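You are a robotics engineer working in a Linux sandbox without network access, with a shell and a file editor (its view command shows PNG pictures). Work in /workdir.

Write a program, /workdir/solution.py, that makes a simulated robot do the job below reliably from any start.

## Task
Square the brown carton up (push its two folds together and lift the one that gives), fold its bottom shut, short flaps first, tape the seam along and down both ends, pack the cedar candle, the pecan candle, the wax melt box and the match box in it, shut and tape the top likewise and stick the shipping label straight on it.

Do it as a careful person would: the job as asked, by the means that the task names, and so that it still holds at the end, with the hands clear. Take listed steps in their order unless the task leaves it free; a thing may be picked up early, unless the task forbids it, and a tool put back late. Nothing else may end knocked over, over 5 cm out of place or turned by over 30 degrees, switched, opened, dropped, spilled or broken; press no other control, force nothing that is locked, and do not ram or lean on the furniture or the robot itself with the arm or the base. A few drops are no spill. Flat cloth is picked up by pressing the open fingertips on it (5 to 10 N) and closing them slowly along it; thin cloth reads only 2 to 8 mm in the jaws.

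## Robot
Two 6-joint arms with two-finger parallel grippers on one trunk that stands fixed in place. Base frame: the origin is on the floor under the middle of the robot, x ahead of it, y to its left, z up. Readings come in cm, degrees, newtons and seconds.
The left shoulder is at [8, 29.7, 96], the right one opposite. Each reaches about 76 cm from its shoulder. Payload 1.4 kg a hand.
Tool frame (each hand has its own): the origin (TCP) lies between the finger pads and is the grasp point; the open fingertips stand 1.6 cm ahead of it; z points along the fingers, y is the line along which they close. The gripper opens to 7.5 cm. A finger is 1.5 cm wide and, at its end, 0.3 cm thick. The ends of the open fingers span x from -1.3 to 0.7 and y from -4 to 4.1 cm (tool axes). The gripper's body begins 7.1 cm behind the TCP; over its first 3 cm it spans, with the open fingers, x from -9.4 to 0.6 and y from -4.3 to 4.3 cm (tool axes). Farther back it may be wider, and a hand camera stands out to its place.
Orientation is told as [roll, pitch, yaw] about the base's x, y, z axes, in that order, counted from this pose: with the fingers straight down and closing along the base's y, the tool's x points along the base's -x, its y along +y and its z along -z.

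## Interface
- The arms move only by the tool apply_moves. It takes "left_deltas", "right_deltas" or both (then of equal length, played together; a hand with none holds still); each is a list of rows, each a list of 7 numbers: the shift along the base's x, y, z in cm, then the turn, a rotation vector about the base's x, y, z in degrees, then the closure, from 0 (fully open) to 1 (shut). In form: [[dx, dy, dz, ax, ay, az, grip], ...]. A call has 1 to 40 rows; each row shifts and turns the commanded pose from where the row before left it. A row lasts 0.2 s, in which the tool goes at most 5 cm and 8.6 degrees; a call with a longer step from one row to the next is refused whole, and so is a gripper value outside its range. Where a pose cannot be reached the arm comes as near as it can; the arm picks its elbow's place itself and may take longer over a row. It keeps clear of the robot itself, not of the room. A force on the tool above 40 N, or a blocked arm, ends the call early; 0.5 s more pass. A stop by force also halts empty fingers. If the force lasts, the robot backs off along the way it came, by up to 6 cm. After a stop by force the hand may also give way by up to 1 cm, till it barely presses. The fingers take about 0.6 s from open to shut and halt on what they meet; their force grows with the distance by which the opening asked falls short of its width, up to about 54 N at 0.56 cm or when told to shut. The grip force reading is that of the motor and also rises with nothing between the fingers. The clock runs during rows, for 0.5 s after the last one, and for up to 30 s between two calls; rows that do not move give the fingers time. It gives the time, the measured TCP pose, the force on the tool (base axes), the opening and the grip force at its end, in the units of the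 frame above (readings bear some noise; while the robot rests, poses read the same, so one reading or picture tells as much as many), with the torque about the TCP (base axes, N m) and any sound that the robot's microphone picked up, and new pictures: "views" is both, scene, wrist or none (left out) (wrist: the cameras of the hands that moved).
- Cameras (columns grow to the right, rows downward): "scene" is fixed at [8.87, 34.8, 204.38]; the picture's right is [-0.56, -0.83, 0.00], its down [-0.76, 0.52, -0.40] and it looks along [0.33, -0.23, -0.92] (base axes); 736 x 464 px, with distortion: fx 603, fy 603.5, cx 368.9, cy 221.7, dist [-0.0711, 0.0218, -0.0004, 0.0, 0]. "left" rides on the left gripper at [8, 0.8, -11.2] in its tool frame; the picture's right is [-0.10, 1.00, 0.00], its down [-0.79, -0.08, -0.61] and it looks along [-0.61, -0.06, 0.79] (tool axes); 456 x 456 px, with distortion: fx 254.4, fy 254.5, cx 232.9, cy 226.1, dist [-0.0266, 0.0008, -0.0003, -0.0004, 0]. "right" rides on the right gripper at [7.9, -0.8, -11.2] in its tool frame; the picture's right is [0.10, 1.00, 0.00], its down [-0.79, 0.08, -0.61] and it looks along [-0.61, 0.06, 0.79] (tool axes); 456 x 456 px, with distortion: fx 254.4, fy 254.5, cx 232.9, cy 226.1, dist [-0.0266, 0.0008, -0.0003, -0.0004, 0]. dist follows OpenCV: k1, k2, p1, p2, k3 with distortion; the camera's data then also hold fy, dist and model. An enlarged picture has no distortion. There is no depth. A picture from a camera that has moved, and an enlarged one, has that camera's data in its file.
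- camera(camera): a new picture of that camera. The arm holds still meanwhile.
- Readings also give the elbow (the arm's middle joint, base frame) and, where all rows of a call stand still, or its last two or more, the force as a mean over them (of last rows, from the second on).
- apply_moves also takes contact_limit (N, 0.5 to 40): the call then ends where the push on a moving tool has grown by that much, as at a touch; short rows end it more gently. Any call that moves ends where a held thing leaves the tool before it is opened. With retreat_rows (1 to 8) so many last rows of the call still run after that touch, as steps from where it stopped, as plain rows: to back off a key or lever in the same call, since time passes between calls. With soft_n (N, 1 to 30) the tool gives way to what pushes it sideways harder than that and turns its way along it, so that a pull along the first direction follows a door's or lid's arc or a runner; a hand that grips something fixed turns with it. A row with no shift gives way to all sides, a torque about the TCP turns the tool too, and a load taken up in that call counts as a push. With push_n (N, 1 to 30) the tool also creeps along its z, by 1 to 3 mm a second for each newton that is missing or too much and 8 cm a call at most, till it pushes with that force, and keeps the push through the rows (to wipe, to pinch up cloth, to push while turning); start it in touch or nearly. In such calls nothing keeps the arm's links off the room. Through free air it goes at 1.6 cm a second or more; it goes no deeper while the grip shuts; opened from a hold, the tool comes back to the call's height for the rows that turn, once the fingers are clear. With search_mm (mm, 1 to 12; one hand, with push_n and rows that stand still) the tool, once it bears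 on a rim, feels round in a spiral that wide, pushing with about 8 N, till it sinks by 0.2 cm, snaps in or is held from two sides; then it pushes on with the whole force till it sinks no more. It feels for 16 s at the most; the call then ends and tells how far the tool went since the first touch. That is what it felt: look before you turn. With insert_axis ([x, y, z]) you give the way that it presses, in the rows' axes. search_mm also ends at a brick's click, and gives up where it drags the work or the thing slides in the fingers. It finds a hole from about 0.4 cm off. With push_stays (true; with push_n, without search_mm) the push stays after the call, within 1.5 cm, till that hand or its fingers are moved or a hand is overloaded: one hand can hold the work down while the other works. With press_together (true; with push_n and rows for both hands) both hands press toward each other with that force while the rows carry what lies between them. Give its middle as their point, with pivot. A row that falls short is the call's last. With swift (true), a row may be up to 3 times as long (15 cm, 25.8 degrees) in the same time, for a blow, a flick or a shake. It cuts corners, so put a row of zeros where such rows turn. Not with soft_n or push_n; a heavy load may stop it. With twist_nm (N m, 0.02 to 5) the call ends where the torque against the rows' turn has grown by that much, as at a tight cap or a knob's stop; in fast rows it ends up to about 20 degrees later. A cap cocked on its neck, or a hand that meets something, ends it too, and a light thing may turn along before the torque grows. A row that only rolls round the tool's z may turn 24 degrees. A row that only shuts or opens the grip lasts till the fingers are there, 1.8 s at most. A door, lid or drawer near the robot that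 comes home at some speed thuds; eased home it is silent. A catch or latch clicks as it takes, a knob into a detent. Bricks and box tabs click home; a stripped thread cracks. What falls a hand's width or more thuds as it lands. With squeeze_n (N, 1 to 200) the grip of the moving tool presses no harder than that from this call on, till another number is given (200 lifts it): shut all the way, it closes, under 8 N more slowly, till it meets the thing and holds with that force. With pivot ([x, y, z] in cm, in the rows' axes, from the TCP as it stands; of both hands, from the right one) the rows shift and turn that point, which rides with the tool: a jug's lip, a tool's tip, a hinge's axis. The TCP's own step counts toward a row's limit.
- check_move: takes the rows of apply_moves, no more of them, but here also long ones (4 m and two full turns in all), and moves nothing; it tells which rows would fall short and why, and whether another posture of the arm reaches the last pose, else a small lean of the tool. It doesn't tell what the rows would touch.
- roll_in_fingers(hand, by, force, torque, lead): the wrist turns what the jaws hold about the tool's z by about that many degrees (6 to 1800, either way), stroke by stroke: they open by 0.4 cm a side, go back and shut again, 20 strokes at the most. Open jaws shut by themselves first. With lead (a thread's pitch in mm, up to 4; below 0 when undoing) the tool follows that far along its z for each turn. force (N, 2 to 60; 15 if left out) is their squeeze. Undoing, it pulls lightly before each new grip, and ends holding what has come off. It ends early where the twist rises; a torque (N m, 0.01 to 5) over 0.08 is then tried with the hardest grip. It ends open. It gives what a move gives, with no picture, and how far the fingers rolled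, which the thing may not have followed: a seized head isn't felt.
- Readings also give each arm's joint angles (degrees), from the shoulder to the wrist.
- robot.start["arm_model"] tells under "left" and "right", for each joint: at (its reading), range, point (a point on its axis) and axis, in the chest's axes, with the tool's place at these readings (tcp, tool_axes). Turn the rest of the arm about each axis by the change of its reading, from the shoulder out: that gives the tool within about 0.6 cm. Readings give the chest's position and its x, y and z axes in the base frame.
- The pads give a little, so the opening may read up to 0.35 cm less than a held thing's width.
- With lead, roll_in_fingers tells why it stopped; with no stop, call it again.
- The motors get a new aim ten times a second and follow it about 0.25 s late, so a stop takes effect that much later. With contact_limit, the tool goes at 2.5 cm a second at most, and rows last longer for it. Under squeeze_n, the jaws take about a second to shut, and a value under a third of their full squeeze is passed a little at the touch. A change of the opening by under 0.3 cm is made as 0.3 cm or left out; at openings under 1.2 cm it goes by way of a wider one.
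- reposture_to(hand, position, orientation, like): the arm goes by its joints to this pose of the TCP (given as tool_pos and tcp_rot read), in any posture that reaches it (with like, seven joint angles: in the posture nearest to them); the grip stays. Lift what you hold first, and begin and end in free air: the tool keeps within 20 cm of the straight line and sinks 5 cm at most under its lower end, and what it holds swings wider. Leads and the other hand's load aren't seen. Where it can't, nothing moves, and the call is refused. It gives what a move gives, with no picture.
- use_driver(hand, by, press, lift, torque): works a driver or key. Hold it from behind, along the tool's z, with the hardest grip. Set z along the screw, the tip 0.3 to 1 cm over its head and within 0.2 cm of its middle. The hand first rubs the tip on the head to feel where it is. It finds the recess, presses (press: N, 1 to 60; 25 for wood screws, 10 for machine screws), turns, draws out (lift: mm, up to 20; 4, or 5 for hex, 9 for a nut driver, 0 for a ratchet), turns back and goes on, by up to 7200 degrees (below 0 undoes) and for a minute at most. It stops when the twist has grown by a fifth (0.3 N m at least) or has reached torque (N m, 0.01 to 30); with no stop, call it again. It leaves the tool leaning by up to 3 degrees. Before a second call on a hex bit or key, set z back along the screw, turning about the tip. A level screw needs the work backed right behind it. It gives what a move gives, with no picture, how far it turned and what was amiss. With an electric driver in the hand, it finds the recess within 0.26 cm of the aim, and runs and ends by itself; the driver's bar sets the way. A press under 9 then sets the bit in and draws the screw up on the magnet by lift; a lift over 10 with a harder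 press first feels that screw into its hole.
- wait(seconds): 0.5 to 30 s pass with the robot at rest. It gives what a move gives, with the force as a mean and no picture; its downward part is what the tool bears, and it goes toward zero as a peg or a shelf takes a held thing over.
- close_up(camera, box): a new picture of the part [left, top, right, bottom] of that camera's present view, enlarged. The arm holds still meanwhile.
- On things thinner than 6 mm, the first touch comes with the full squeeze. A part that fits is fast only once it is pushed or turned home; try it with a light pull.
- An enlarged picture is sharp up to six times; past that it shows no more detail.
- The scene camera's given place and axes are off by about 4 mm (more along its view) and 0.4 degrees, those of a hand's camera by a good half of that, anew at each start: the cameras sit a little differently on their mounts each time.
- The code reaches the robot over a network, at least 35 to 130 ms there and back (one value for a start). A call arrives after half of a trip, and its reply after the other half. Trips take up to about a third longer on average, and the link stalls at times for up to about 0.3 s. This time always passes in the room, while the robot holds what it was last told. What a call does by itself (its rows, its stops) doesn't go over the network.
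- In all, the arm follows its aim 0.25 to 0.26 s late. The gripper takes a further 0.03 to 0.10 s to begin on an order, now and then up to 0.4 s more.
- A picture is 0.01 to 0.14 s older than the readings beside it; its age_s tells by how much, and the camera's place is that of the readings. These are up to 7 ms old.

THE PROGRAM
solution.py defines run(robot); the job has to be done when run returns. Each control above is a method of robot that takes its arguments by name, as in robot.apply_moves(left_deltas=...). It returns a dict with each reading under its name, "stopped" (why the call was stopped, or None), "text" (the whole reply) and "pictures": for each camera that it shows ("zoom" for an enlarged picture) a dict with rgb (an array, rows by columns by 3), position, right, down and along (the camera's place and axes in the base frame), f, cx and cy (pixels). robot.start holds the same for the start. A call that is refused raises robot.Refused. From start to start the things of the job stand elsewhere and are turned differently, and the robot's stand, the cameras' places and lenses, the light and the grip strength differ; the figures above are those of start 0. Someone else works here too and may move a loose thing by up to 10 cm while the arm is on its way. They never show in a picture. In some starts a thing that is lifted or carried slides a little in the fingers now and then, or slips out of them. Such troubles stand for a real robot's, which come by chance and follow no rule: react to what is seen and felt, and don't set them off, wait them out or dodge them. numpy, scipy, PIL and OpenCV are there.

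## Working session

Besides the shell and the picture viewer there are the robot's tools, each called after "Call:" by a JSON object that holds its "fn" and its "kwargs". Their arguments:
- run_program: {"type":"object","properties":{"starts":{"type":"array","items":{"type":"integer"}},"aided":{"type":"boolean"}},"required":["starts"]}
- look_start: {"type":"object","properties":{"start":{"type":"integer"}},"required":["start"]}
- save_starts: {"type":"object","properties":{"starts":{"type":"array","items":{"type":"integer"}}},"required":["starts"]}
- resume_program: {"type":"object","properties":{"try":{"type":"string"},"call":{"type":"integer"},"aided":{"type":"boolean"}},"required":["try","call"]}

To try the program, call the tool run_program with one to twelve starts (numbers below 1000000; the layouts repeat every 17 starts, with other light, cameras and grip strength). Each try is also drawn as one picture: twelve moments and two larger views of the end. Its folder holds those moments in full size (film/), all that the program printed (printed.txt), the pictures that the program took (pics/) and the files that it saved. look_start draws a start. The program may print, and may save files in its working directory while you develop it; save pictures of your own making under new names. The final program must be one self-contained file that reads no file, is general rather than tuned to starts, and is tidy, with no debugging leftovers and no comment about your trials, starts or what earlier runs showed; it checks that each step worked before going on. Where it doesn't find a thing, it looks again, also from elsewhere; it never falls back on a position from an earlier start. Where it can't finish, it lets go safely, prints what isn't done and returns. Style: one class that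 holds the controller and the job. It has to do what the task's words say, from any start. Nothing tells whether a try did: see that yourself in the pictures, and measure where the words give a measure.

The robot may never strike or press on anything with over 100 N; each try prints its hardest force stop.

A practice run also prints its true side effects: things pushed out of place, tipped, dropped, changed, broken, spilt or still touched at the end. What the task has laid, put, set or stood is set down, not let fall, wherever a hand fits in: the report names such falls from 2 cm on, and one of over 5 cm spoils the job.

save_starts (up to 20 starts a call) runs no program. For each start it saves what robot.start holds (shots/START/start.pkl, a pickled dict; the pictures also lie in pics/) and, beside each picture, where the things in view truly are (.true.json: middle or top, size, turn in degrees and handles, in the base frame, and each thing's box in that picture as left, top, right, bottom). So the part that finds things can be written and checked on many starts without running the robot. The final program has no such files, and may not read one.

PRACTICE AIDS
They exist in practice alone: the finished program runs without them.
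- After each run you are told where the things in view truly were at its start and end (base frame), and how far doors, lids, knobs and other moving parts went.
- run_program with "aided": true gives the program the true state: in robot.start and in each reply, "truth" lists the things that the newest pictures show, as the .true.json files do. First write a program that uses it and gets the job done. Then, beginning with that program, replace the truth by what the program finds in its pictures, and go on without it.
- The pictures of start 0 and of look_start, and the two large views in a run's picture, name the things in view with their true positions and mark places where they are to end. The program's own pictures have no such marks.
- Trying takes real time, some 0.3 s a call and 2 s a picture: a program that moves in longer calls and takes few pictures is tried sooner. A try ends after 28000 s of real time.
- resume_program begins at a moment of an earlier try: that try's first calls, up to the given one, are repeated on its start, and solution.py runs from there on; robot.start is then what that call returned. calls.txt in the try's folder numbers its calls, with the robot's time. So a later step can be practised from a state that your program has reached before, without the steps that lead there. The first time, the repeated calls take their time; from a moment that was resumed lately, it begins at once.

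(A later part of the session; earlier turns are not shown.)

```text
truly, at the end (base frame, cm): brown carton middle [39.3, -13.8, 76.2], turned -85.0 degrees; cedar candle middle [30.2, 20.3, 78.3], turned 82.0 degrees; pecan candle middle [39.2, 28.1, 78.3], turned 82.0 degrees; wax melt box middle [31.3, 29.2, 77.8], turned 82.0 degrees; match box middle [38.1, 19.1, 77.5], turned 82.0 degrees; shipping label middle [34.1, -33.3, 83.5], turned -94.0 degrees; brown carton right bottom flap middle [32.0, -25.5, 83.6], turned to -0.0 degrees (shut 90.0, open 0.0); label feeder middle [36.7, -33.5, 79.7], turned -94.0 degrees; brown carton back bottom flap middle [30.7, -15.2, 91.0], turned to 0.0 degrees (shut 90.0, open 0.0); brown carton right wall middle [40.4, -24.8, 83.6], turned to 87.7 degrees (shut 90.0, open 0.0); red tape gun middle [38.8, 43.7, 78.9], turned 4.0 degrees; brown carton back wall middle [39.4, -14.4, 91.0], turned to 92.3 degrees (shut 90.0, open 0.0); order tray middle [34.8, 24.2, 76.6], turned 82.0 degrees; brown carton right top flap middle [48.7, -24.0, 83.6], turned to -0.0 degrees (shut 90.0, open 0.0); brown carton back top flap middle [48.1, -13.6, 91.0], turned to -0.3 degrees (shut 90.0, open 0.0); brown carton front bottom flap middle [30.6, -14.7, 76.2], turned to 0.6 degrees (shut 90.0, open 0.0)
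truly, parts that move: brown carton left wall turns from 90 (shut) to 0 (open) degrees: 2 at the start, 2 to 135 on the way, 87.7 at the end; brown carton left bottom flap turns from 90 (shut) to 0 (open) degrees: 0 at the start, 0 to 0 on the way, 0 at the end; brown carton left top flap turns from 90 (shut) to 0 (open) degrees: 0 at the start, 0 to 1.5 on the way, 1.1 at the end; brown carton front bottom flap turns from 90 (shut) to 0 (open) degrees: 0 at the start, 0 to 0.7 on the way, 0.6 at the end; brown carton front top flap turns from 90 (shut) to 0 (open) degrees: 0 at the start, 0 to 0.1 on the way, 0.1 at the end; brown carton right bottom flap turns from 90 (shut) to 0 (open) degrees: -0 at the start, -0 to -0 on the way, -0 at the end; brown carton back bottom flap turns from 90 (shut) to 0 (open) degrees: 0 at the start, 0 to 0 on the way, 0 at the end; brown carton back wall turns from 90 (shut) to 0 (open) degrees: 178 at the start, 45 to 178 on the way, 92.3 at the end
s1=31/49 s2=40/63 s3=93/151 [#93 Run no room to hold the carton] [#97 Run no room to hold the carton] [#99 Run no room to hold the carton] [#101 Run no room to hold the carton] real 205

start 135: the program ran to its end; ended at 185 s after 97 calls; force stops 0; side effects: none; picture: runs/083_start135/film.png
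truly, at the start (base frame, cm): brown carton middle [46.5, 17.2, 76.2], turned -90.0 degrees; cedar candle middle [57.5, 44.5, 78.3], turned -90.0 degrees; brown carton inside top [42.0, 17.2, 83.6], turned -90.0 degrees; pecan candle middle [49.7, 35.5, 78.3], turned -90.0 degrees; wax melt box middle [57.7, 35.5, 77.8], turned -90.0 degrees; match box middle [49.5, 44.6, 77.5], turned -90.0 degrees; shipping label middle [50.9, -19.5, 83.5], turned -90.0 degrees; brown carton back bottom flap middle [37.7, 2.7, 77.1], turned to 0.0 degrees (shut 90.0, open 0.0); brown carton back wall middle [46.5, 2.7, 77.1], turned to 178.0 degrees (shut 90.0, open 0.0); brown carton front bottom flap middle [37.7, 17.2, 76.2], turned to 0.0 degrees (shut 90.0, open 0.0); order tray middle [53.5, 40.0, 76.6], turned -90.0 degrees; brown carton left bottom flap middle [38.1, 20.5, 76.8], turned to 0.0 degrees (shut 90.0, open 0.0); red tape gun middle [50.0, 58.5, 78.9], turned 0.0 degrees; brown carton left wall middle [46.5, 20.5, 76.8], turned to 2.0 degrees (shut 90.0, open 0.0); brown carton back top flap middle [55.3, 2.7, 77.1], turned to 0.0 degrees (shut 90.0, open 0.0); label feeder middle [53.5, -19.5, 79.7], turned -90.0 degrees
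truly, at the end (base frame, cm): brown carton middle [37.6, 8.2, 76.2], turned -140.0 degrees; cedar candle middle [57.5, 44.5, 78.3], turned -90.0 degrees; pecan candle middle [49.7, 35.5, 78.3], turned -90.0 degrees; wax melt box middle [57.7, 35.5, 77.8], turned -90.0 degrees; match box middle [49.5, 44.6, 77.5], turned -90.0 degrees; shipping label middle [50.9, -19.5, 83.5], turned -90.0 degrees; brown carton back bottom flap middle [31.0, 14.0, 91.0], turned to -0.5 degrees (shut 90.0, open 0.0); brown carton left bottom flap middle [39.8, 21.0, 83.6], turned to 1.4 degrees (shut 90.0, open 0.0); brown carton back wall middle [36.6, 7.3, 91.0], turned to 95.2 degrees (shut 90.0, open 0.0); brown carton left wall middle [45.3, 14.7, 83.6], turned to 84.8 degrees (shut 90.0, open 0.0); brown carton front bottom flap middle [31.9, 14.8, 76.3], turned to 1.2 degrees (shut 90.0, open 0.0); brown carton right bottom flap middle [23.6, 7.2, 83.6], turned to 0.0 degrees (shut 90.0, open 0.0); order tray middle [53.5, 40.0, 76.6], turned -90.0 degrees; brown carton right top flap middle [34.5, -5.5, 83.6], turned to 0.9 degrees (shut 90.0, open 0.0); label feeder middle [53.5, -19.5, 79.7], turned -90.0 degrees; red tape gun middle [50.0, 58.5, 78.9], turned 0.0 degrees
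truly, parts that move: brown carton back bottom flap turns from 90 (shut) to 0 (open) degrees: 0 at the start, -1.2 to 0 on the way, -0.5 at the end; brown carton back wall turns from 90 (shut) to 0 (open) degrees: 178 at the start, 45 to 178 on the way, 95.2 at the end; brown carton front bottom flap turns from 90 (shut) to 0 (open) degrees: 0 at the start, 0 to 1.7 on the way, 1.2 at the end; brown carton left bottom flap turns from 90 (shut) to 0 (open) degrees: 0 at the start, 0 to 4.1 on the way, 1.4 at the end; brown carton left wall turns from 90 (shut) to 0 (open) degrees: 2 at the start, 2 to 135 on the way, 84.8 at the end; brown carton back top flap turns from 90 (shut) to 0 (open) degrees: 0 at the start, 0 to 0.9 on the way, 0.9 at the end; brown carton front top flap turns from 90 (shut) to 0 (open) degrees: 0 at the start, 0 to 1.3 on the way, 1.3 at the end; brown carton left top flap turns from 90 (shut) to 0 (open) degrees: 0 at the start, 0 to 0.1 on the way, 0.1 at the end
s1=31/57 s2=40/70 s3=67/131 [#91 Run no room to hold the carton] [#93 Run no room to hold the carton] [#95 Run no room to hold the carton] [#97 Run no room to hold the carton] real 224

start 136: the program ran to its end; ended at 1549 s after 767 calls; force stops 0; side effects: none; picture: runs/083_start136/film.png
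truly, at the start (base frame, cm): brown carton middle [46.5, 7.2, 76.2], turned -90.0 degrees; cedar candle middle [57.5, 34.5, 78.3], turned -90.0 degrees; brown carton inside top [42.0, 7.2, 83.6], turned -90.0 degrees; pecan candle middle [49.7, 25.5, 78.3], turned -90.0 degrees; wax melt box middle [57.7, 25.5, 77.8], turned -90.0 degrees; match box middle [49.5, 34.6, 77.5], turned -90.0 degrees; shipping label middle [50.9, -29.5, 83.5], turned -90.0 degrees; brown carton back bottom flap middle [37.7, -7.3, 77.1], turned to 0.0 degrees (shut 90.0, open 0.0); brown carton left bottom flap middle [38.1, 10.5, 76.8], turned to 0.0 degrees (shut 90.0, open 0.0); brown carton front bottom flap middle [37.7, 7.2, 76.2], turned to 0.0 degrees (shut 90.0, open 0.0); brown carton back wall middle [46.5, -7.3, 77.1], turned to 178.0 degrees (shut 90.0, open 0.0); order tray middle [53.5, 30.0, 76.6], turned -90.0 degrees; brown carton left wall middle [46.5, 10.5, 76.8], turned to 2.0 degrees (shut 90.0, open 0.0); brown carton left top flap middle [54.9, 10.5, 76.8], turned to 0.0 degrees (shut 90.0, open 0.0); red tape gun middle [50.0, 48.5, 78.9], turned 0.0 degrees; brown carton back top flap middle [55.3, -7.3, 77.1], turned to 0.0 degrees (shut 90.0, open 0.0)
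truly, at the end (base frame, cm): brown carton middle [50.3, -7.5, 81.2], turned -137.0 degrees; shipping label middle [43.5, 0.0, 86.5], turned -47.0 degrees; red tape gun middle [47.7, 47.9, 78.9], turned 0.0 degrees; label feeder middle [53.5, -29.5, 79.7], turned -90.0 degrees; brown carton right wall middle [37.5, -9.2, 81.2], turned to 90.9 degrees (shut 90.0, open 0.0); brown carton right top flap middle [40.3, -6.8, 85.9], turned to 89.9 degrees (shut 90.0, open 0.0); order tray middle [53.5, 30.0, 76.6], turned -90.0 degrees; brown carton right bottom flap middle [40.3, -6.8, 76.5], turned to 89.7 degrees (shut 90.0, open 0.0); brown carton front top flap middle [47.8, -4.8, 86.3], turned to 90.2 degrees (shut 90.0, open 0.0); brown carton back wall middle [40.4, 3.6, 81.2], turned to 89.1 degrees (shut 90.0, open 0.0); brown carton back top flap middle [42.9, 0.9, 86.3], turned to 90.1 degrees (shut 90.0, open 0.0); teal t-shirt middle [44.1, 68.9, 79.0], its own corners (two of the hem, then the upper outer ends) [[40.9, 67.8, 76.9], [43.5, 67.1, 76.1], [49.9, 60.3, 76.1], [41.4, 78.9, 76.2]], the middle of its top edge [48.5, 70.6, 76.2], 21% lying open; brown carton left top flap middle [50.4, 2.8, 85.9], turned to 89.9 degrees (shut 90.0, open 0.0)
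truly, parts that move: brown carton back bottom flap turns from 90 (shut) to 0 (open) degrees: 0 at the start, 0 to 90.3 on the way, 90 at the end; brown carton left bottom flap turns from 90 (shut) to 0 (open) degrees: 0 at the start, -0.4 to 160.9 on the way, 89.7 at the end; brown carton front bottom flap turns from 90 (shut) to 0 (open) degrees: 0 at the start, 0 to 90.3 on the way, 90 at the end; brown carton back wall turns from 90 (shut) to 0 (open) degrees: 178 at the start, 45 to 178 on the way, 89.1 at the end; brown carton left wall turns from 90 (shut) to 0 (open) degrees: 2 at the start, 2 to 135 on the way, 90.9 at the end; brown carton left top flap turns from 90 (shut) to 0 (open) degrees: 0 at the start, 0 to 161.7 on the way, 89.9 at the end; brown carton back top flap turns from 90 (shut) to 0 (open) degrees: 0 at the start, -0.8 to 90.3 on the way, 90.1 at the end; brown carton front top flap turns from 90 (shut) to 0 (open) degrees: 0 at the start, -3.5 to 90.4 on the way, 90.2 at the end
s1=31/54 s2=40/70 s3=71/142 s4=192/406 s5=293/614 s6=387/776 s7=449/877 s8=492/955 s9=518/1004 s10=609/1202 s11=697/1387 s12=712/1415 s13=740/1461 s14=767/1548 real 2085

start 140: the program ran to its end; ended at 141 s after 75 calls; force stops 1, the hardest at 40 N; side effects: none; picture: runs/083_start140/film.png
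truly, at the start (base frame, cm): brown carton middle [49.1, 11.3, 76.2], turned -99.0 degrees; cedar candle middle [57.5, 39.5, 78.3], turned -90.0 degrees; brown carton inside top [44.7, 12.0, 83.6], turned -99.0 degrees; pecan candle middle [49.7, 30.5, 78.3], turned -90.0 degrees; wax melt box middle [57.7, 30.5, 77.8], turned -90.0 degrees; match box middle [49.5, 39.6, 77.5], turned -90.0 degrees; shipping label middle [48.6, -24.2, 83.5], turned -85.0 degrees; brown carton back bottom flap middle [38.1, -1.6, 77.1], turned to 0.0 degrees (shut 90.0, open 0.0); brown carton back wall middle [46.7, -3.0, 77.1], turned to 178.0 degrees (shut 90.0, open 0.0); brown carton front bottom flap middle [40.4, 12.7, 76.2], turned to 0.0 degrees (shut 90.0, open 0.0); brown carton left bottom flap middle [41.3, 15.8, 76.8], turned to 0.0 degrees (shut 90.0, open 0.0); brown carton left wall middle [49.6, 14.5, 76.8], turned to 2.0 degrees (shut 90.0, open 0.0); brown carton back top flap middle [55.4, -4.4, 77.1], turned to 0.0 degrees (shut 90.0, open 0.0); label feeder middle [51.2, -24.0, 79.7], turned -85.0 degrees; red tape gun middle [47.0, 54.2, 78.9], turned 1.0 degrees; brown carton front top flap middle [57.7, 9.9, 76.2], turned to 0.0 degrees (shut 90.0, open 0.0)
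truly, at the end (base frame, cm): brown carton middle [48.1, 7.1, 76.2], turned -90.0 degrees; cedar candle middle [57.5, 39.5, 78.3], turned -90.0 degrees; brown carton inside top [43.6, 7.1, 83.6], turned -90.0 degrees; pecan candle middle [49.7, 30.5, 78.3], turned -90.0 degrees; wax melt box middle [57.7, 30.5, 77.8], turned -90.0 degrees; match box middle [49.5, 39.6, 77.5], turned -90.0 degrees; shipping label middle [48.6, -24.2, 83.5], turned -85.0 degrees; label feeder middle [51.2, -24.0, 79.7], turned -85.0 degrees; brown carton right bottom flap middle [39.9, -10.7, 76.6], turned to -0.1 degrees (shut 90.0, open 0.0); red tape gun middle [47.0, 54.2, 78.9], turned 1.0 degrees; brown carton back bottom flap middle [39.5, -7.4, 77.5], turned to -0.0 degrees (shut 90.0, open 0.0); brown carton right wall middle [48.3, -10.6, 76.7], turned to 3.8 degrees (shut 90.0, open 0.0); teal t-shirt middle [44.1, 73.9, 79.1], its own corners (two of the hem, then the upper outer ends) [[40.9, 72.8, 76.9], [43.5, 72.1, 76.1], [49.9, 65.3, 76.1], [41.4, 83.9, 76.2]], the middle of its top edge [48.5, 75.6, 76.2], 21% lying open; brown carton back wall middle [48.2, -7.3, 77.5], turned to 176.2 degrees (shut 90.0, open 0.0); blunt pencil middle [57.5, -60.1, 76.4], turned -91.0 degrees
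truly, parts that move: brown carton back bottom flap turns from 90 (shut) to 0 (open) degrees: 0 at the start, 0 to 0 on the way, -0 at the end; brown carton back wall turns from 90 (shut) to 0 (open) degrees: 178 at the start, 176.2 to 178 on the way, 176.2 at the end; brown carton front bottom flap turns from 90 (shut) to 0 (open) degrees: 0 at the start, 0 to 0.5 on the way, 0.5 at the end; brown carton left bottom flap turns from 90 (shut) to 0 (open) degrees: 0 at the start, 0 to 0 on the way, -0 at the end; brown carton left wall turns from 90 (shut) to 0 (open) degrees: 2 at the start, 2 to 3.8 on the way, 3.8 at the end; brown carton back top flap turns from 90 (shut) to 0 (open) degrees: 0 at the start, 0 to 0 on the way, 0 at the end; brown carton front top flap turns from 90 (shut) to 0 (open) degrees: 0 at the start, 0 to 0.5 on the way, 0.5 at the end; brown carton left top flap turns from 90 (shut) to 0 (open) degrees: 0 at the start, 0 to 0 on the way, -0 at the end
s1=31/59 s2=40/74 #60:force on the tool passed its l [#65 Run no room to reach the folds] [#71 Run no room to reach the folds] [#73 Run no room to reach the folds] [#75 Run no room to reach the folds] real 162
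```

```bash
cd /workdir; for s in 120 130 133 135 140; do echo "== $s"; sed -e 's/calibration[^|]*|//' runs/083_start$s/log.txt | tr '\n' ' ' | sed -e 's/.*@s2=/@s2=/' | cut -c1-2600; echo; done
```

```text
== 120
@s2=40 t66 edge 21.0 board [57.5 3.3] 26 bench [39 -5] gun[0.5 0.0]-1 mat[0.6 -0.1]-1 wax[0.4 -0.2]-1 ced[0.5 -0.2] pec[0.4 -0.1] shi[-0.1 -0.5]-1 False <stances: [-3 10 -27 10 10] 0.5> #45 saw q0.92/3  err[0.4 -0.2 -0.1]-0,-0 | K[36.5 -5.1 76.7] <raised: [5] 0.1 0.1> <met: [13 67] 35.7> <open the carton: [42.2 -10.2 76.0]-0 2.2> <45: [15] 32.9 10.8> #61 saw q0.91/1  err[0.4 -0.2 0.0]-1,0 | w80 K[43.2 -12.7 83.5] x95 #66 saw q0.91/1  err[0.3 -0.3 0.0]-1,0 | w88 K[43.9 -15.4 83.6] x97  @s3=66 t123 <work on the carton: [41.0 -4.0 88.4]36 2.6> <hold the carton: [1] -1.6>  attempt>fold_shut>stand_carton>carry>best  @e1=66 t123 Could not fold the bottom shut: no room to hold the carton. #71 saw q0.90/1  err[0.3 -0.2 0.0]-1,0 |  <work on the carton: [41.0 -4.0 88.4]36 2.6> <hold the carton: [1] -1.6>  attempt>fold_shut>stand_carton>carry>best  @e2=71 t133 Could not fold the bottom shut: no room to hold the carton. #73 saw q0.91/1  err[0.3 -0.2 0.0]-1,0 |  <work on the carton: [41.0 -4.0 88.4]36 2.6> <hold the carton: [1] -1.6>  attempt>fold_shut>stand_carton>carry>best  @e3=73 t136 Could not fold the bottom shut: no room to hold the carton. #75 saw q0.91/1  err[0.3 -0.2 0.0]-1,0 |  <work on the carton: [41.0 -4.0 88.4]36 2.6> <hold the carton: [1] -1.6>  attempt>fold_shut>stand_carton>carry>best  @e4=75 t139 

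== 130
@s2=40 t69 edge 25.5 board [57.0 -2.1] 30 bench [41 -7] gun[0.6 0.1]-0 mat[0.4 -0.1]-1 wax[0.4 -0.2]-2 ced[0.5 -0.2] pec[0.3 -0.1] shi[0.1 -0.1]-0 [31 55] <stances: [-3 10 -27 30 -13] -0.5> #46 saw q0.84/3  err[0.3 -0.1 -0.1]-1,0 | K[40.2 -7.1 76.7] <raised: [5] 0.0 0.2> <met: [12 34] 36.0> <open the carton: [41.0 -9.1 76.0]4 2.2> <reach the folds: [35.5 4.2 76.0]0 0.4> #56 saw q0.89/1  err[0.3 0.0 0.2]-0,2 | K[35.5 -3.1 76.7] x93 <stances: [0 10 -27 20 10] 0.4> #63 saw q0.91/3  err[0.3 -0.1 0.0]-0,0 | K[35.5 -3.0 76.6] <raised: [3] 0.0 0.1> <met: [16 86] 35.6> <open the carton: [41.0 -9.1 76.0]1 2.2> <45: [15] 33.2 10.4> #80 saw q0.84/1  err[0.3 -0.3 0.0]-0,-0 | w80 K[41.5 -11.4 83.5] x96 #85 saw q0.86/1  err[0.3 -0.3 0.0]-1,0 | w90 K[42.3 -13.9 83.6] x97  @s3=85 t158 <work on the carton: [41.0 -4.0 88.4]36 2.6> <hold the carton: [1] -1.6>  attempt>fold_shut>stand_carton>carry>best  @e1=85 t158 Could not fold the bottom shut: no room to hold the carton. #89 saw q0.89/1  err[0.2 -0.3 0.0]-0,0 |  <work on the carton: [41.0 -4.0 88.4]36 2.6> <hold the carton: [1] -1.6>  attempt>fold_shut>stand_carton>carry>best  @e2=89 t167 Could not fold the bottom shut: no room to hold the carton. #91 saw q0.90/1  err[0.2 -0.3 0.0]-0,0 |  <work on the carton: [41.0 -4.0 88.4]36 2.6> <hold the carton: [1] -1.6>  attempt>fold_shut>stand_carton>carry>best  @e3=91 t170 Could not fold the bottom shut: no room to hold the carton. #93 saw q0.89/1  err[0.2 -0.3 0.0]-0,0 |  <work on the carton: [41.0 -4.0 88.4]36 2.6> <hold the carton: [1] -1.6>  attempt>fold_shut>stand_carton>carry>best  @e4=93 t173 

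== 133
@s2=40 t63 edge 20.0 board [56.0 -0.6] 28 bench [38 -7] gun[-0.2 0.1]-1 mat[-0.3 -0.1]-1 wax[-0.2 0.0]-1 ced[-0.3 0.0] pec[-0.3 -0.1] shi[-0.6 -0.1]0 [25 54] <stances: [0 10 -22 10 -13] -0.1> #46 saw q0.88/3  err[-0.3 0.0 -0.2]-0,-0 | K[38.4 -6.6 76.8] <raised: [1] -0.1 -0.1> <met: [28 33] 36.2> <open the carton: [38.0 -8.6 76.0]2 2.2> <reach the folds: [37.8 0.7 76.0]11 0.4> #59 saw q0.94/1  err[-0.3 0.0 -0.2]-0,-0 | K[40.4 -6.3 76.8] x101 <stances: [0 10 -27 0 10] 0.4> #65 saw q0.91/3  err[-0.3 -0.1 -0.1]-0,-0 | K[40.4 -6.3 76.7] <raised: [-9] -0.1 -0.2> <met: [45 81] 35.7> <open the carton: [38.0 -8.6 76.0]0 2.2> <45: [15] 33.2 10.1> #86 saw q0.95/1  err[-0.3 -0.1 0.0]-0,0 | w80 K[38.5 -11.3 83.5] x94 #93 saw q0.91/3  err[-0.3 -0.1 0.0]-0,-0 | w88 K[39.3 -14.1 83.6] x95  @s3=93 t151 <work on the carton: [39.0 -4.0 88.4]36 2.4> <hold the carton: [1] -1.6>  attempt>fold_shut>stand_carton>carry>best  @e1=93 t151 Could not fold the bottom shut: no room to hold the carton. #97 saw q0.94/1  err[-0.3 0.0 0.0]-1,0 | x96 <work on the carton: [39.0 -4.0 88.4]36 2.4> <hold the carton: [1] -1.5>  attempt>fold_shut>stand_carton>carry>best  @e2=97 t161 Could not fold the bottom shut: no room to hold the carton. #99 saw q0.94/1  err[-0.3 0.0 0.0]-1,0 |  <work on the carton: [39.0 -4.0 88.4]36 2.4> <hold the carton: [1] -1.5>  attempt>fold_shut>stand_carton>carry>best  @e3=99 t164 Could not fold the bottom shut: no room to hold the carton. #101 saw q0.94/1  err[-0.3 0.0 0.0]-1,0 |  <work on the carton: [39.0 -4.0 88.4]36 2.4> <hold the carton: [1] -1.5>  attempt>fold_shut>stand_carton>carry>best  @e4=101 t167 

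== 135
@s2=40 t70 edge 30.0 board [67.0 14.6] 22 bench [48 10] gun[0.2 0.3]-1 mat[0.2 0.2]-0 wax[0.2 0.1]-1 ced[0.2 0.1] pec[0.1 0.2] shi[0.3 0.6]0 [41 69] <stances: [-3 10 -27 20 10] 0.4> #45 saw q0.94/3  err[0.1 0.2 -0.1]-0,-0 | K[46.5 9.9 76.7] <raised: [3] 0.0 -0.2> <met: [23 61] 35.4> <open the carton: [44.0 5.1 76.0]-0 2.3> <45: [15] 32.3 10.3> #62 saw q0.99/1  err[0.1 0.2 0.0]-0,0 | w77 K[45.1 3.0 83.5] x95 #67 saw q0.92/1  err[0.1 0.2 0.0]-0,0 | w88 K[46.3 1.1 83.6] x99  @s3=67 t131 <work on the carton: [43.0 -1.0 88.4]36 2.8> <hold the carton: [1] -0.1> <pinch: [32 60 60 40 15 15] > #72 saw q0.95/1  err[0.1 0.2 0.0]-0,0 |  <skew: [] 3.9> #82 saw q0.15/1  err[1.1 -2.1 4.9]-0,5 | w85 K[37.1 7.8 83.6] x40 #85 saw q0.17/1  err[1.5 -1.7 4.9]-1,3 | K[37.1 7.7 83.6] #86 saw q0.25/1  err[-3.2 -1.0 4.9]91,10 |  #87 saw q0.26/1  err[-3.1 -1.0 4.9]91,11 |  #88 saw q0.18/1  err[-0.2 1.6 4.9]91,10 |  #89 saw q0.25/1  err[-3.1 -1.0 4.9]-89,11 |  #90 saw q0.11/1  err[0.4 -2.8 4.9]0,13 |  #91 saw q0.90/1  err[-0.4 -0.2 0.0]0,5 |  <hold the carton: [0] -3.6>  attempt>fold_shut>stand_carton>carry>best  @e1=91 t171 Could not fold the bottom shut: no room to hold the carton. #93 saw q0.91/1  err[-0.4 -0.2 0.0]0,5 |  <work on the carton: [43.0 -1.0 88.4]36 2.8> <hold the carton: [0] -3.6>  attempt>fold_shut>stand_carton>carry>best  @e2=93 t179 Could not fold the bottom shut: no room to hold the carton. #95 saw q0.91/1  err[-0.4 -0.2 0.0]0,5 |  <work on the carton: [43.0 -1.0 88.4]36 2.8> <hold the carton: [0] -3.6>  attempt>fold_shut>stand_carton>carry>best  @e3=95 t182 Could not fold the bottom shut: no room to hold the carton. #97 saw q0.91/1  err[-0.4 -0.2 0.0]0,5 |  <work on the carton: [43.0 -1.0 88.4]36 2.8> <hold the carton: [0] -3.6>  attempt>fold_shut>stand_carton>carry>best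  @e4=97 t185 

== 140
@s2=40 t74 edge 29.5 board [64.0 3.6] 22 bench [47 4] gun[0.0 0.4]-0 mat[-0.3 0.1]0 wax[-0.3 0.1]0 ced[-0.3 0.1] pec[-0.3 0.1] shi[-0.6 0.2]0 False <stances: [0 10 -27 20 4] 0.3> #45 saw q0.84/3  err[-0.5 -0.1 -0.1]0,-0 | w2 K[47.9 4.1 76.7] x81 <raised: [2] 0.1 0.0> <met: [8 67] 35.6> <open the carton: [44.0 -0.9 76.0]-5 2.5> <45: [15] 35.0 8.3> <45: [20] 35.0 8.1>   #60 STOP in row 13 (left hand): the force on the tool passed its limit at 40 N (the re  <reach the folds: [44.2 10.9 76.0]-17 0.5> #65 saw q0.79/3  err[-0.5 0.0 0.0]0,0 | w4 K[48.2 -0.2 76.9] x90 <stances: [-3 10 -27 30 -13] -2.1>  attempt>square_up>raise_walls>meet_folds  @e1=65 t126 Could not square the carton up: no room to reach the folds. #71 saw q0.95/1  err[-0.6 -0.1 0.0]0,-0 | K[48.2 0.0 76.8] <stances: [-3 10 -27 30 -13] -2.0>  attempt>square_up>raise_walls>meet_folds  @e2=71 t137 Could not square the carton up: no room to reach the folds. #73 saw q0.95/1  err[-0.6 -0.1 0.0]0,-0 |  <stances: [-3 10 -27 30 -13] -2.0>  attempt>square_up>raise_walls>meet_folds  @e3=73 t139 Could not square the carton up: no room to reach the folds. #75 saw q0.96/1  err[-0.6 -0.1 0.0]0,-0 |  <stances: [-3 10 -27 30 -13] -2.1>  attempt>square_up>raise_walls>meet_folds  @e4=75 t141 
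```

```bash
cd /workdir && cat src/p1_ctl.py
```

```text
class Packer:
    """The controller of the two arms, and the job."""

    def __init__(self, robot):
        self.robot = robot
        self.reply = robot.start
        self.errors = {hand: 0 * ARM_ERRORS for hand in SIDE}
        self.scene, self.scene_fix = robot.start['pictures']['scene'], np.eye(4)
        self.aim = {hand: self.read(hand) for hand in SIDE}
        self.sent, self.unsure = dict(self.aim), set()
        self.lenses = {hand: moved_picture(robot.start['pictures'][hand], inverse(self.read(hand))) for hand in SIDE}
        self.weight = {hand: NO_WEIGHT for hand in SIDE}
        self.closure = {hand: 0. for hand in SIDE}
        self.load = {hand: NO_LOAD for hand in SIDE}
        self.world = {'robot': (pose((5.5, 0, 75.3)), vec(13.5, 42.5, 15)),
                      'mast': (pose((-4, 0, 150)), vec(7, 7, 62)),
                      **{hand + ' shoulder': (pose(arm_base(hand) + X), vec(5, 5, 4.5)) for hand in SIDE},
                      'table': (pose((70, 0, TABLE - 20)), vec(50, 120, 20))}
        self.carton, self.folds, self.angle, self.card = None, {}, FLAT, CARD_TINT
        self.items, self.packed, self.strips = {}, {}, set()
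        self.packing = self.gun = self.gun_home = self.label = self.label_hold = None
        self.held = self.grip = self.lost_at = None
        self.setbacks, self.random = 0, np.random.default_rng(0)

    # ---- readings

    def call(self, name, **arguments):
        reply = getattr(self.robot, name)(**arguments)
        if 'left_tool_pos' in reply:
            self.reply = reply
        return reply

    def read(self, hand):
        turn = Rotation.from_euler('xyz', self.reply[hand + '_tcp_rot'], degrees=True).as_matrix()
        return pose(self.reply[hand + '_tool_pos'], turn @ DOWN)

    def measured(self, hand):
        return true_pose(hand, self.read(hand), self.errors[hand])

    def joints(self, hand, M, give=0.):
        errors = self.errors[hand]
        return solve_joints(hand, M)[0], solve_joints(hand, inverse(base_error(hand, errors)) @ M, errors[:6], give)[1]

    def lag(self, hand, point=FINGERTIP):
        """How far this point of the tool has come to rest short of its aim."""
        return apply(self.aim[hand], point) - apply(self.measured(hand), point)

    def tip(self, hand):
        return apply(self.measured(hand), FINGERTIP)

    def gap(self, hand):
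        return self.reply[hand + '_finger_gap']

    def force(self, hand):
        return np.array(self.reply[hand + '_wrist_force'], float)

    def place_carton(self, K, folds=None, angle=None):
        """Notes the carton's pose, and such of its flaps' angles and its walls' angle as have changed."""
        self.carton, self.folds, self.angle = K, {**self.folds, **(folds or {})}, angle or self.angle
        self.world.update(carton_plates(K, self.folds, self.angle))

    def place_item(self, name, M):
        self.items[name], self.world['item ' + name] = M, (M, ITEMS[name][2] / 2)

    # ---- moving

    def bearing(self, hand, M):
        """The command that brings the hand to M, given the arm's errors and the weight of what it holds."""
        weight, centre = self.weight[hand]
        return read_pose(hand, loaded(hand, M, weight * Z, apply(M, centre)) if weight else M, self.errors[hand])

    def follow(self, paths, gaps=None, step=2.5, turn=6., hold=1, **options):
        """Takes the hands through their waypoints in step with each other. False if the robot stopped short."""
        for hand, gap in (gaps or {}).items():
            self.closure[hand] = float(np.clip(1 - gap / 7.5, 0, 1))
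        paths = {hand: [self.aim[hand], *paths.get(hand, [self.aim[hand]])] for hand in {**paths, **(gaps or {})}}
        rows = in_step(paths, step, turn)
        self.aim.update({hand: poses[-1] for hand, poses in rows.items()})
        rows = {hand: [self.sent[hand]] + [self.bearing(hand, M) for M in poses[1:]] for hand, poses in rows.items()}
        rows = in_step(rows, min(1.5 * step, 4.9), min(1.5 * turn, 8.5))
        rows = {hand: poses + poses[-1:] * hold for hand, poses in rows.items()}
        for first in range(0, max(map(len, rows.values())) - 1, 40):
            part = {hand: poses[first:first + 41] for hand, poses in rows.items()}
            deltas = {hand + '_deltas': [np.r_[B[:3, 3] - A[:3, 3], rotvec(B[:3, :3] @ A[:3, :3].T),
                                               self.closure[hand]].tolist() for A, B in zip(poses, poses[1:])]
                      for hand, poses in part.items()}
            reply = self.call('apply_moves', **deltas, **options)
            short = {key.split()[0]: int(re.search(r'\d+', text).group()) for key, text in reply.items() if 'out of reach' in key}
            for hand, poses in part.items():
                self.sent[hand] = self.read(hand) if reply['stopped'] else poses[min(short.values(), default=-1) - (hand in short)]
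                if reply['stopped'] or short:
                    self.aim[hand] = self.measured(hand)
                    self.unsure.add(hand)
            self.check_hold()
            if reply['stopped'] or short:
                return False
        return True

    def settle(self, hand):
        """After a call that ended early the commanded pose is known only roughly: sets it anew, in free air."""
        if hand in self.unsure:
            M = self.sent[hand]
            turn = Rotation.from_matrix(M[:3, :3] @ DOWN).as_euler('xyz', degrees=True)
            with contextlib.suppress(self.robot.Refused):
                if not self.call('reposture_to', hand=hand, position=M[:3, 3].tolist(), orientation=turn.tolist())['stopped']:
                    self.unsure.remove(hand)
        return True

    def check_hold(self):
        name = self.held
        if name and self.gap('left') < (ITEMS[name][2][1] if name in ITEMS else HANDLE_WIDTH) - 1.2 and not self.dry:
            self.let_go()
            self.lost_at = np.r_[self.tip('left')[:2], TRAY]
            raise RuntimeError(f'the {name} slipped out of the fingers')

    def let_go(self):
        self.held, self.load['left'], self.weight['left'] = None, NO_LOAD, NO_WEIGHT

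    def move(self, hand, *poses, gap=None, **options):
        return self.follow({hand: poses or [self.aim[hand]]}, None if gap is None else {hand: gap}, **options)

    def reach(self, hand, M, step=1.):
        """Takes the hand to M, leading it by what it trails."""
        self.move(hand, shifted(M, self.lag(hand).clip(-.8, .8)), step=step)
        for _ in range(2):
            off = apply(M, FINGERTIP) - self.tip(hand)
            if np.linalg.norm(off) > .2:
                self.move(hand, shifted(self.aim[hand], off.clip(-.7, .7)), step=step)

    def balls(self, hand, q, gap=None):
        gap = self.gap(hand) if gap is None else gap
        return arm_balls(hand, q, np.vstack([hand_balls(hand, gap), self.load[hand]]))

    def clearances(self, hand, q, gap=None, skip=()):
        """For each of these joint angles: how near the arm comes to each known thing, and to the other arm."""
        balls = self.balls(hand, q, gap)
        near = [box_gap(balls, box) for name, box in self.world.items() if not name.startswith(tuple(skip))]
        if 'arm' not in skip:
            other = OTHER[hand]
            near.append(arm_gap(balls, self.balls(other, solve_joints(other, self.aim[other])[0])))
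        return np.stack(near, -1)

    def clear_of(self, points, skip=('table', 'carton')):
        """How near these points, or balls, come to the other things."""
        balls = np.c_[points, 0 * points[:, 0]][:, :4]
        return min(box_gap(balls, box) for name, box in self.world.items() if not name.startswith(skip))

    def room(self, hand, poses, gap=None, skip=('arm',)):
        """The least room along a path in cm, where four degrees from a joint's limit count as one."""
        q, margin = self.joints(hand, densified(poses))
        leap = np.abs(np.diff(q, axis=0)).max(initial=0)
        return min(margin.min() / 4, margin.min() - 3, (60 - leap) / 4, self.clearances(hand, q, gap, skip).min())

    def rooms(self, hand, paths, gap, skip=(), touched=None, give=0):
        """For many paths of equal length: the least room along each, and the arm's balls at each of their poses.

        Touched lists a box for each pose, which only the fingers may meet. Give: degrees that the wrist needs to press.
        """
        q, margin = self.joints(hand, np.asarray(paths), give)
        balls = self.balls(hand, q, gap)
        room = np.minimum(margin.min(1), 70 - np.abs(np.diff(q, axis=1)).max((1, 2), initial=0)) / 4
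        room = np.minimum(room, self.joints(hand, np.asarray(paths))[1].min(1) - 3)
        live = room > -2
        for name, box in self.world.items():
            if not name.startswith(tuple(skip)):
                room[live] = np.minimum(room[live], box_gap(balls[live], box).min(1, initial=9))
        for k, box in enumerate(touched or ()):
            room[live] = np.minimum(room[live], .8 + box_gap(balls[live, k, TIP_BALLS:], box))
        return room, balls

    def way_out(self, hand, M, gap, skip=()):
        """The pose in free air to which a short straight way leads from M, away from all that is near."""
        ways = np.array([*(unit(vec(*v)) for v in itertools.product((-1, 0, 1), (-1, 0, 1), (0, 1)) if any(v)), -M[:3, 2]])
        lengths = np.array([0, .7, 1.5, 2.5, 4, 6, 8.5])
        poses = np.array([[shifted(M, way * length) for length in lengths] for way in ways])
        q, margin = self.joints(hand, poses)
        near = np.minimum(self.clearances(hand, q, gap, skip), FREE_AIR)
        loss = (np.minimum(near[:, :1], 1.5) - near).clip(0).max(-1) + (min(3, margin[0, 0]) - margin).clip(0)
        score = near.min(-1) - 3 * np.maximum.accumulate(loss, axis=1) - .06 * lengths
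        return poses[np.unravel_index(score.argmax(), score.shape)]

    def plan(self, hand, first, last, gap, skip, detour):
        """Tool poses that lead from the first to the last clear of everything, by way of random waypoints if need be."""
        ends = solve_joints(hand, np.array([first, last]))[0]
        tight, weight = self.clearances(hand, ends, gap, skip), vec(3, 3, 2, 1.3, 1.3, .8)
        leg = lambda a, b: np.linspace(a, b, 2 + int(np.linalg.norm((b - a) * weight) / 6))[1:]

        def free(q):
            gone = np.linalg.norm((q[:, None] - ends) * weight, axis=-1)
            return (self.clearances(hand, q, gap, skip) >= np.minimum(wanted, (tight - .3 + .02 * gone[..., None]).min(1))).all(-1)

        for wanted, count in ((3, 60), (2.5, 150), (1.5, 300), (1, 500)):
            vias = ends[0] + (ends[1] - ends[0]) * self.random.uniform(-.2, 1.2, (count, 1)).clip(0, 1)
            vias += self.random.normal(size=(count, 6)) * self.random.uniform(10, 60, (count, 1)) / weight
            vias = vias.clip(JOINT_LOW + 8, JOINT_HIGH - 8)
            nodes, sound = np.vstack([ends, vias[free(vias)]]), set()
            cost = np.linalg.norm((nodes[:, None] - nodes) * weight, axis=-1) ** (1 if wanted == 3 else 2)
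            cost[0, 1] *= not detour
            for _ in range(count):
                before, route = dijkstra(cost, indices=0, return_predecessors=True)[1], [1]
                if before[1] < 0:
                    break
                while route[0]:
                    route.insert(0, before[route[0]])
                legs = {(a, b): leg(nodes[a], nodes[b]) for a, b in zip(route, route[1:])}
                for (a, b), q in legs.items():
                    if (a, b) in sound or (free(q[::5]).all() and free(q).all()):
                        sound.add((a, b))
                    else:
                        cost[a, b] = cost[b, a] = 0
                if sound >= set(legs):
                    return list(arm_frames(hand, np.vstack(list(legs.values())))[0])
        raise RuntimeError(f'no free way for the {hand} hand')

    def travel(self, hand, goal, gap=None, skip=()):
        """Takes the hand out into free air, through it, and in to the goal."""
        if self.joints(hand, goal)[1] < 0:
            raise RuntimeError(f'the {hand} hand cannot reach its next place')
        widest = max(self.gap(hand), gap or 0)
        for detour in range(3):
            first, last = self.way_out(hand, self.aim[hand], self.gap(hand), skip), self.way_out(hand, goal, widest, skip)
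            way, kept = self.plan(hand, first, last, widest, skip, detour), [first]
            for here, after in zip(way, way[1:]):
                if steps_between(kept[-1], after, 4, 8) > 1:
                    kept.append(here)
            if ((np.allclose(first, self.aim[hand]) or self.move(hand, first, step=1.5, hold=0)) and self.settle(hand)
                    and self.move(hand, *kept[1:], last, gap=gap, step=4, turn=8)
                    and (np.allclose(last, goal) or self.move(hand, goal, step=1.5))):
                return
        raise RuntimeError(f'the {hand} hand is held up on its way')

    def park(self, hand, target=None):
        """Takes the hand out of the other one's way, to where the arm hides little of the target from the scene camera."""
        target = vec(45, 0, TABLE + 5) if target is None else target
        places = [(swing, out, z) for swing in (20, 40, 60, 80, 100) for out, z in ((22, 101), (30, 104))]
        poses = np.array([pose(arm_base(hand) * (1, 1, 0) + rot(Z, SIDE[hand] * swing) @ (out, 0, z), leaning(SIDE[hand] * swing, 20))
                          for swing, out, z in places])
        points = grid(pose(target), np.linspace(-15, 15, 7), np.linspace(-20, 20, 9))
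        hides = [hidden(self.scene['position'], points, balls + (0, 0, 0, 1)).mean()
                 for balls in self.balls(hand, solve_joints(hand, poses)[0])]
        goal = poses[np.argmin(np.array(hides) + np.linspace(0, .06, len(poses)))]
        if np.linalg.norm(self.aim[hand][:3, 3] - goal[:3, 3]) > 2:
            self.travel(hand, goal)
```

```bash
cd /workdir && cat dev/lib.py && for s in 121 127 129 131; do echo "== $s"; cat runs/083_start$s/log.txt | tr '\n' ' ' | sed -e 's/.*@s2=/@s2=/' | sed -e 's/@e2=.*//' | cut -c100-2600; echo; done
```

```text
import os,sys,json,glob,pickle
from PIL import Image
for f in sorted(glob.glob('/workdir/src/p[0-8]*.py')): pass
exec(''.join(open(f).read() for f in sorted(glob.glob('/workdir/src/p[0-8]*.py')))+open('/workdir/src/dev.py').read())
def rundir(run): return sorted(glob.glob('/workdir/runs/*'))[-1] if run=='L' else (run if '/' in run else sorted(glob.glob(f'/workdir/runs/{run.replace(".","_start")}*'))[0])
def load(run,name):
    d=rundir(run); f=sorted(glob.glob(f'{d}/pics/{name}*.png'))[0][:-4]
    p=json.load(open(f+'.json')); p={k:(np.array(v) if isinstance(v,list) else v) for k,v in p.items()}
    p['rgb']=np.array(Image.open(f+'.png').convert('RGB')); return p
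def ortho(pic,x0,x1,y0,y1,z,k=40,grid=1,M=np.eye(4)):
    xs=x1-(np.arange(int((x1-x0)*k))+.5)/k; ys=y1-(np.arange(int((y1-y0)*k))+.5)/k
    P=apply(M,np.stack(np.broadcast_arrays(xs[:,None],ys[None,:],z),-1))
    uv=project(pic,P).astype(np.float32)
    im=cv2.remap(pic['rgb'],uv[...,0],uv[...,1],cv2.INTER_CUBIC)
    if grid:
        for x in range(int(np.ceil(x0)),int(x1)+1):
            if x%grid: continue
            cv2.putText(im,str(x),(0,int((x1-x)*k)+4),0,.35,(255,255,0))
            for y in range(int(np.ceil(y0)),int(y1)+1):
                if y%grid==0: cv2.circle(im,(int((y1-y)*k),int((x1-x)*k)),1,(0,255,255),-1)
        for y in range(int(np.ceil(y0)),int(y1)+1):
            if y%grid==0: cv2.putText(im,str(y),(int((y1-y)*k)-7,10),0,.35,(255,255,0))
    return im
def save(*ims,out='/workdir/dev/o.png',cols=None,s=1):
    if s!=1: ims=[cv2.resize(i,None,fx=s,fy=s,interpolation=cv2.INTER_AREA if s<1 else cv2.INTER_CUBIC) for i in ims]
    cols=cols or len(ims); h=max(i.shape[0] for i in ims); w=max(i.shape[1] for i in ims)
    W=np.zeros((h*((len(ims)+cols-1)//cols),w*cols,3),np.uint8)
    for j,i in enumerate(ims):
        if i.ndim==2: i=np.dstack([i]*3)
        W[(j//cols)*h:(j//cols)*h+i.shape[0],(j%cols)*w:(j%cols)*w+i.shape[1]]=i
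    Image.fromarray(W).save(out)
def truth_of(i):
    Tt={}
    for c in ['scene','left','right']:
        for t in json.load(open(f'/workdir/shots/{i}/pics/000_{c}.true.json'))['things']: Tt[t['name']]=t
    return Tt
OFF={0:(0,0),1:(-10,-5),2:(5,-5),3:(5,5),4:(0,5),5:(5,-5),6:(-5,0),7:(-5,0),8:(-10,-5),9:(-10,0),10:(0,-5),11:(-5,-5),12:(-5,5),13:(-5,5),14:(-10,-5),15:(0,-5),16:(0,10)}
def overlay(pic,boxes,im=None,col=None,sp=.4):
    im=pic['rgb'].copy() if im is None else im
    n,l,nr,o=visible_edges({"balls":np.zeros((0,4)),**pic},boxes,sp)
    for p,oo in zip(project(pic,on_boxes(boxes,n,l)),o): cv2.circle(im,(int(p[0]*16),int(p[1]*16)),10,col or ((0,255,0) if oo else (0,200,255)),-1,cv2.LINE_AA,4)
    return im
def shot(i,cam='scene'):
    st=pickle.load(open(f'/workdir/shots/{i}/start.pkl','rb')); p=st['pictures'][cam]
    return {k:np.array(v) if isinstance(v,list) else v for k,v in p.items()},st
def logged(run):
    out={}
    for r in pickle.load(open(rundir(run)+'/replies.pkl','rb')):
        if 'pic' in r: r['pic']['rgb']=cv2.imdecode(r['pic']['rgb'],1)
        out[r['n']]=r
    return out
def show(run,ns,h=400,cols=3):
    L=logged(run); al=[n for n in L if 'pic' in L[n]]; ims=[]
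    for n in ns:
        n=al[n] if n<0 else min(al,key=lambda a:abs(a-n)); i=L[n]['pic']['rgb']; i=cv2.resize(i,(int(i.shape[1]*h/i.shape[0]),h),interpolation=cv2.INTER_AREA)
        cv2.putText(i,str(n),(2,14),0,.5,(255,255,0)); ims.append(i)
    save(*ims,cols=min(cols,len(ims)))
def ctl(run,mark):
    class Dry: pass
    c=Dev.__new__(Dev); c.__dict__.update(pickle.loads(pickle.load(open(rundir(run)+'/marks.pkl','rb'))[mark])); c.dry=True; return c
def trueK(r):
    c=Dev.__new__(Dev); c.now={t['name']:t for t in r['truth']}; return c.K(),c.lw()
def dryctl(i):
    import io,contextlib
    g=dict(globals()); g['ns']={}; src=open('/workdir/dev/dry.py').read(); exec(src[src.index('class Dry'):src.index('if __name__')],g)
    d=g['Dry'](i); c=DryDev(d); c.verbose=False
    with contextlib.redirect_stdout(io.StringIO()): c.survey()
    return c
== 121
]-1 ced[-0.2 0.6] pec[-0.2 0.7] shi[-0.1 0.2]-0 False <stances: [-3 10 -22 20 10] -0.1> #45 saw q0.87/3  err[0.1 0.4 -0.1]0,-1 | K[50.6 -3.9 76.6] <raised: [0] 0.2 0.4> <met: [2 62] 35.8> <open the carton: [43.5 -2.6 76.0]0 2.4> <45: [15] 35.4 8.7> <45: [20] 35.3 8.8> <45: [24] 32.6 11.6> #67 saw q0.95/1  err[0.1 0.3 0.0]0,0 | w76 K[43.6 -4.0 83.4] x94 #74 saw q0.81/3  err[0.1 0.2 0.0]-0,0 | w88 K[44.9 -6.9 83.6] x98  @s3=74 t144 <work on the carton: [49.0 -1.0 88.5]46 2.1> <hold the carton: [0] 0.5> <pinch: [32 60 60 40 30 30] > #79 saw q0.94/1  err[0.1 0.4 0.0]0,-0 |  <skew: [] 4.5> #89 saw q0.94/1  err[0.1 0.3 0.0]0,0 | w65 K[48.2 -6.0 88.4] x89 <draw the carton square: [45 180] 0.2> <draw the carton square: [-45 0] -5.3>  attempt>fold_shut>stand_carton>draw_square>best  @e1=90 t180 Could not fold the bottom shut: no room to draw the carton square. #94 saw q0.93/1  err[0.1 0.4 0.1]0,-0 | x90 <work on the carton: [49.0 -1.0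 88.5]46 2.1> <draw the carton square: [45 180] 0.2> <draw the carton square: [-45 0] -5.3>  attempt>fold_shut>stand_carton>draw_square>best  

== 127
1]-0 ced[-0.5 -0.1] pec[-0.6 0.0] shi[-0.3 -0.3]-0 [26 54] <stances: [0 10 -27 10 -4] 0.2> #45 saw q0.90/3  err[-0.2 -0.2 -0.1]-0,-1 | K[38.1 -7.4 76.7] <raised: [0] 0.0 0.0> <met: [17 86] 35.8> <open the carton: [37.5 -9.5 76.0]-4 2.2> <45: [15] 32.9 10.7> #62 saw q0.92/1  err[-0.1 -0.1 0.0]-0,0 | w79 K[38.3 -12.0 83.5] x91 #67 saw q0.93/1  err[-0.2 0.1 0.0]-0,-2 | w87 K[39.0 -14.8 83.6] x93 #72 saw q0.84/1  err[-0.2 -0.1 0.0]-0,0 | w91 K[39.2 -15.6 83.6]  @s3=72 t137 <work on the carton: [39.0 -4.0 88.4]36 2.1> <hold the carton: [1] -0.8> <pinch: [32 15 45 40 15 15] > #76 saw q0.87/1  err[-0.2 -0.1 0.0]-0,0 |  <skew: [] 2.4> #86 saw q0.82/1  err[-0.1 -0.1 0.0]0,-0 | w78 K[38.6 -3.7 88.4] x40 <draw the carton square: [30 180] 2.0> <draw the carton square: [0 0] -7.8>  attempt>fold_shut>stand_carton>draw_square>best  @e1=87 t170 Could not fold the bottom shut: no room to draw the carton square. #92 saw q0.88/1  err[-0.1 -0.1 0.0]-0,-0 |  <work on the carton: [39.0 -4.0 88.4]36 2.1> <draw the carton square: [30 180] 2.0> <draw the carton square: [0 0] -7.8>  attempt>fold_shut>stand_carton>draw_square>best  

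== 129
1 ced[0.0 0.6] pec[0.0 0.6] shi[0.5 0.4]-0 False <stances: [0 10 -27 10 -13] -0.2> #46 saw q0.89/3  err[0.3 0.5 -0.2]0,-0 | K[49.4 -3.7 76.8] <raised: [7] -0.1 0.0> <met: [7 38] 36.0> <open the carton: [46.0 -5.3 76.0]2 2.3> <reach the folds: [44.1 6.2 76.0]4 0.3> #60 saw q0.98/1  err[0.3 0.4 -0.2]0,-0 | K[45.5 -1.9 76.8] <stances: [-3 10 -27 30 10] 0.2> #65 saw q0.89/3  err[0.3 0.3 -0.1]0,-0 | K[45.5 -1.9 76.7] <raised: [-4] -0.1 0.2> <met: [19 74] 35.7> <open the carton: [46.0 -5.3 76.0]2 2.3> <45: [15] 33.0 10.4> #82 saw q0.91/1  err[0.3 0.4 0.0]0,0 | w78 K[46.9 -8.0 83.5] x96 #89 saw q0.84/3  err[0.3 0.2 0.0]0,2 | w88 K[48.5 -10.3 83.6] x100  @s3=89 t158 <work on the carton: [47.0 -1.0 88.4]41 2.5> <hold the carton: [0] -0.7> <pinch: [32 60 60 32 60 60] > #94 saw q0.91/1  err[0.3 0.4 0.0]1,0 |  <skew: [] 1.5> #104 saw q0.92/1  err[0.3 0.3 0.0]0,0 | w64 K[46.8 -2.5 88.4] x56 <draw the carton square: [45 180] 0.2> <draw the carton square: [-15 180] -19.3>  attempt>fold_shut>stand_carton>draw_square>best  @e1=105 t194 Could not fold the bottom shut: no room to draw the carton square. #111 saw q0.93/1  err[0.3 0.3 0.1]0,0 | K[46.7 -2.5 88.4] <work on the carton: [47.0 -1.0 88.4]41 2.5> <draw the carton square: [45 180] 0.2> <draw the carton square: [-15 180] -19.3>  attempt>fold_shut>stand_carton>draw_square>best  

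== 131
1 ced[-0.3 0.9] pec[-0.2 0.8] shi[-0.1 0.6]-0 False <stances: [0 10 -27 10 -13] -0.1> #46 saw q0.87/3  err[0.0 0.6 -0.2]0,-0 | K[44.6 3.7 76.7] <raised: [7] 0.1 0.3> <met: [10 20] 36.3> <open the carton: [44.0 2.3 76.0]6 2.4> <reach the folds: [39.2 15.6 76.0]3 0.4> #57 saw q0.96/1  err[0.0 0.6 -0.2]-0,-1 | K[40.4 7.3 76.8] x94 <stances: [0 10 -27 10 10] 0.6> #62 saw q0.90/3  err[0.0 0.5 -0.1]0,-1 | K[40.4 7.4 76.7] <raised: [2] 0.1 0.2> <met: [11 57] 35.8> <open the carton: [44.0 2.3 76.0]2 2.4> <45: [15] 35.4 9.2> <45: [20] 35.4 9.4> <45: [24] 32.6 11.6> #83 saw q0.95/1  err[0.0 0.5 0.0]-0,0 | w80 K[44.8 -0.6 83.5] x97 #88 saw q0.90/1  err[0.0 0.5 0.0]0,-0 | w88 K[45.4 -2.7 83.6] x98  @s3=88 t172 <work on the carton: [43.0 -1.0 88.4]36 2.8> <hold the carton: [1] -0.5> <pinch: [32 60 60 32 15 15] > #93 saw q0.89/1  err[0.0 0.5 0.0]0,-0 |  <skew: [] 2.1> #103 saw q0.87/1  err[0.0 0.4 0.0]0,0 | K[47.0 -6.7 88.4] x34 <draw the carton square: [45 180] -6.9>  attempt>fold_shut>stand_carton>draw_square>best  @e1=103 t201 Could not fold the bottom shut: no room to draw the carton square. #108 saw q0.87/1  err[0.0 0.4 0.0]0,0 |  <work on the carton: [43.0 -1.0 88.4]36 2.8> <draw the carton square: [45 180] -6.9>  attempt>fold_shut>stand_carton>draw_square>best  
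```

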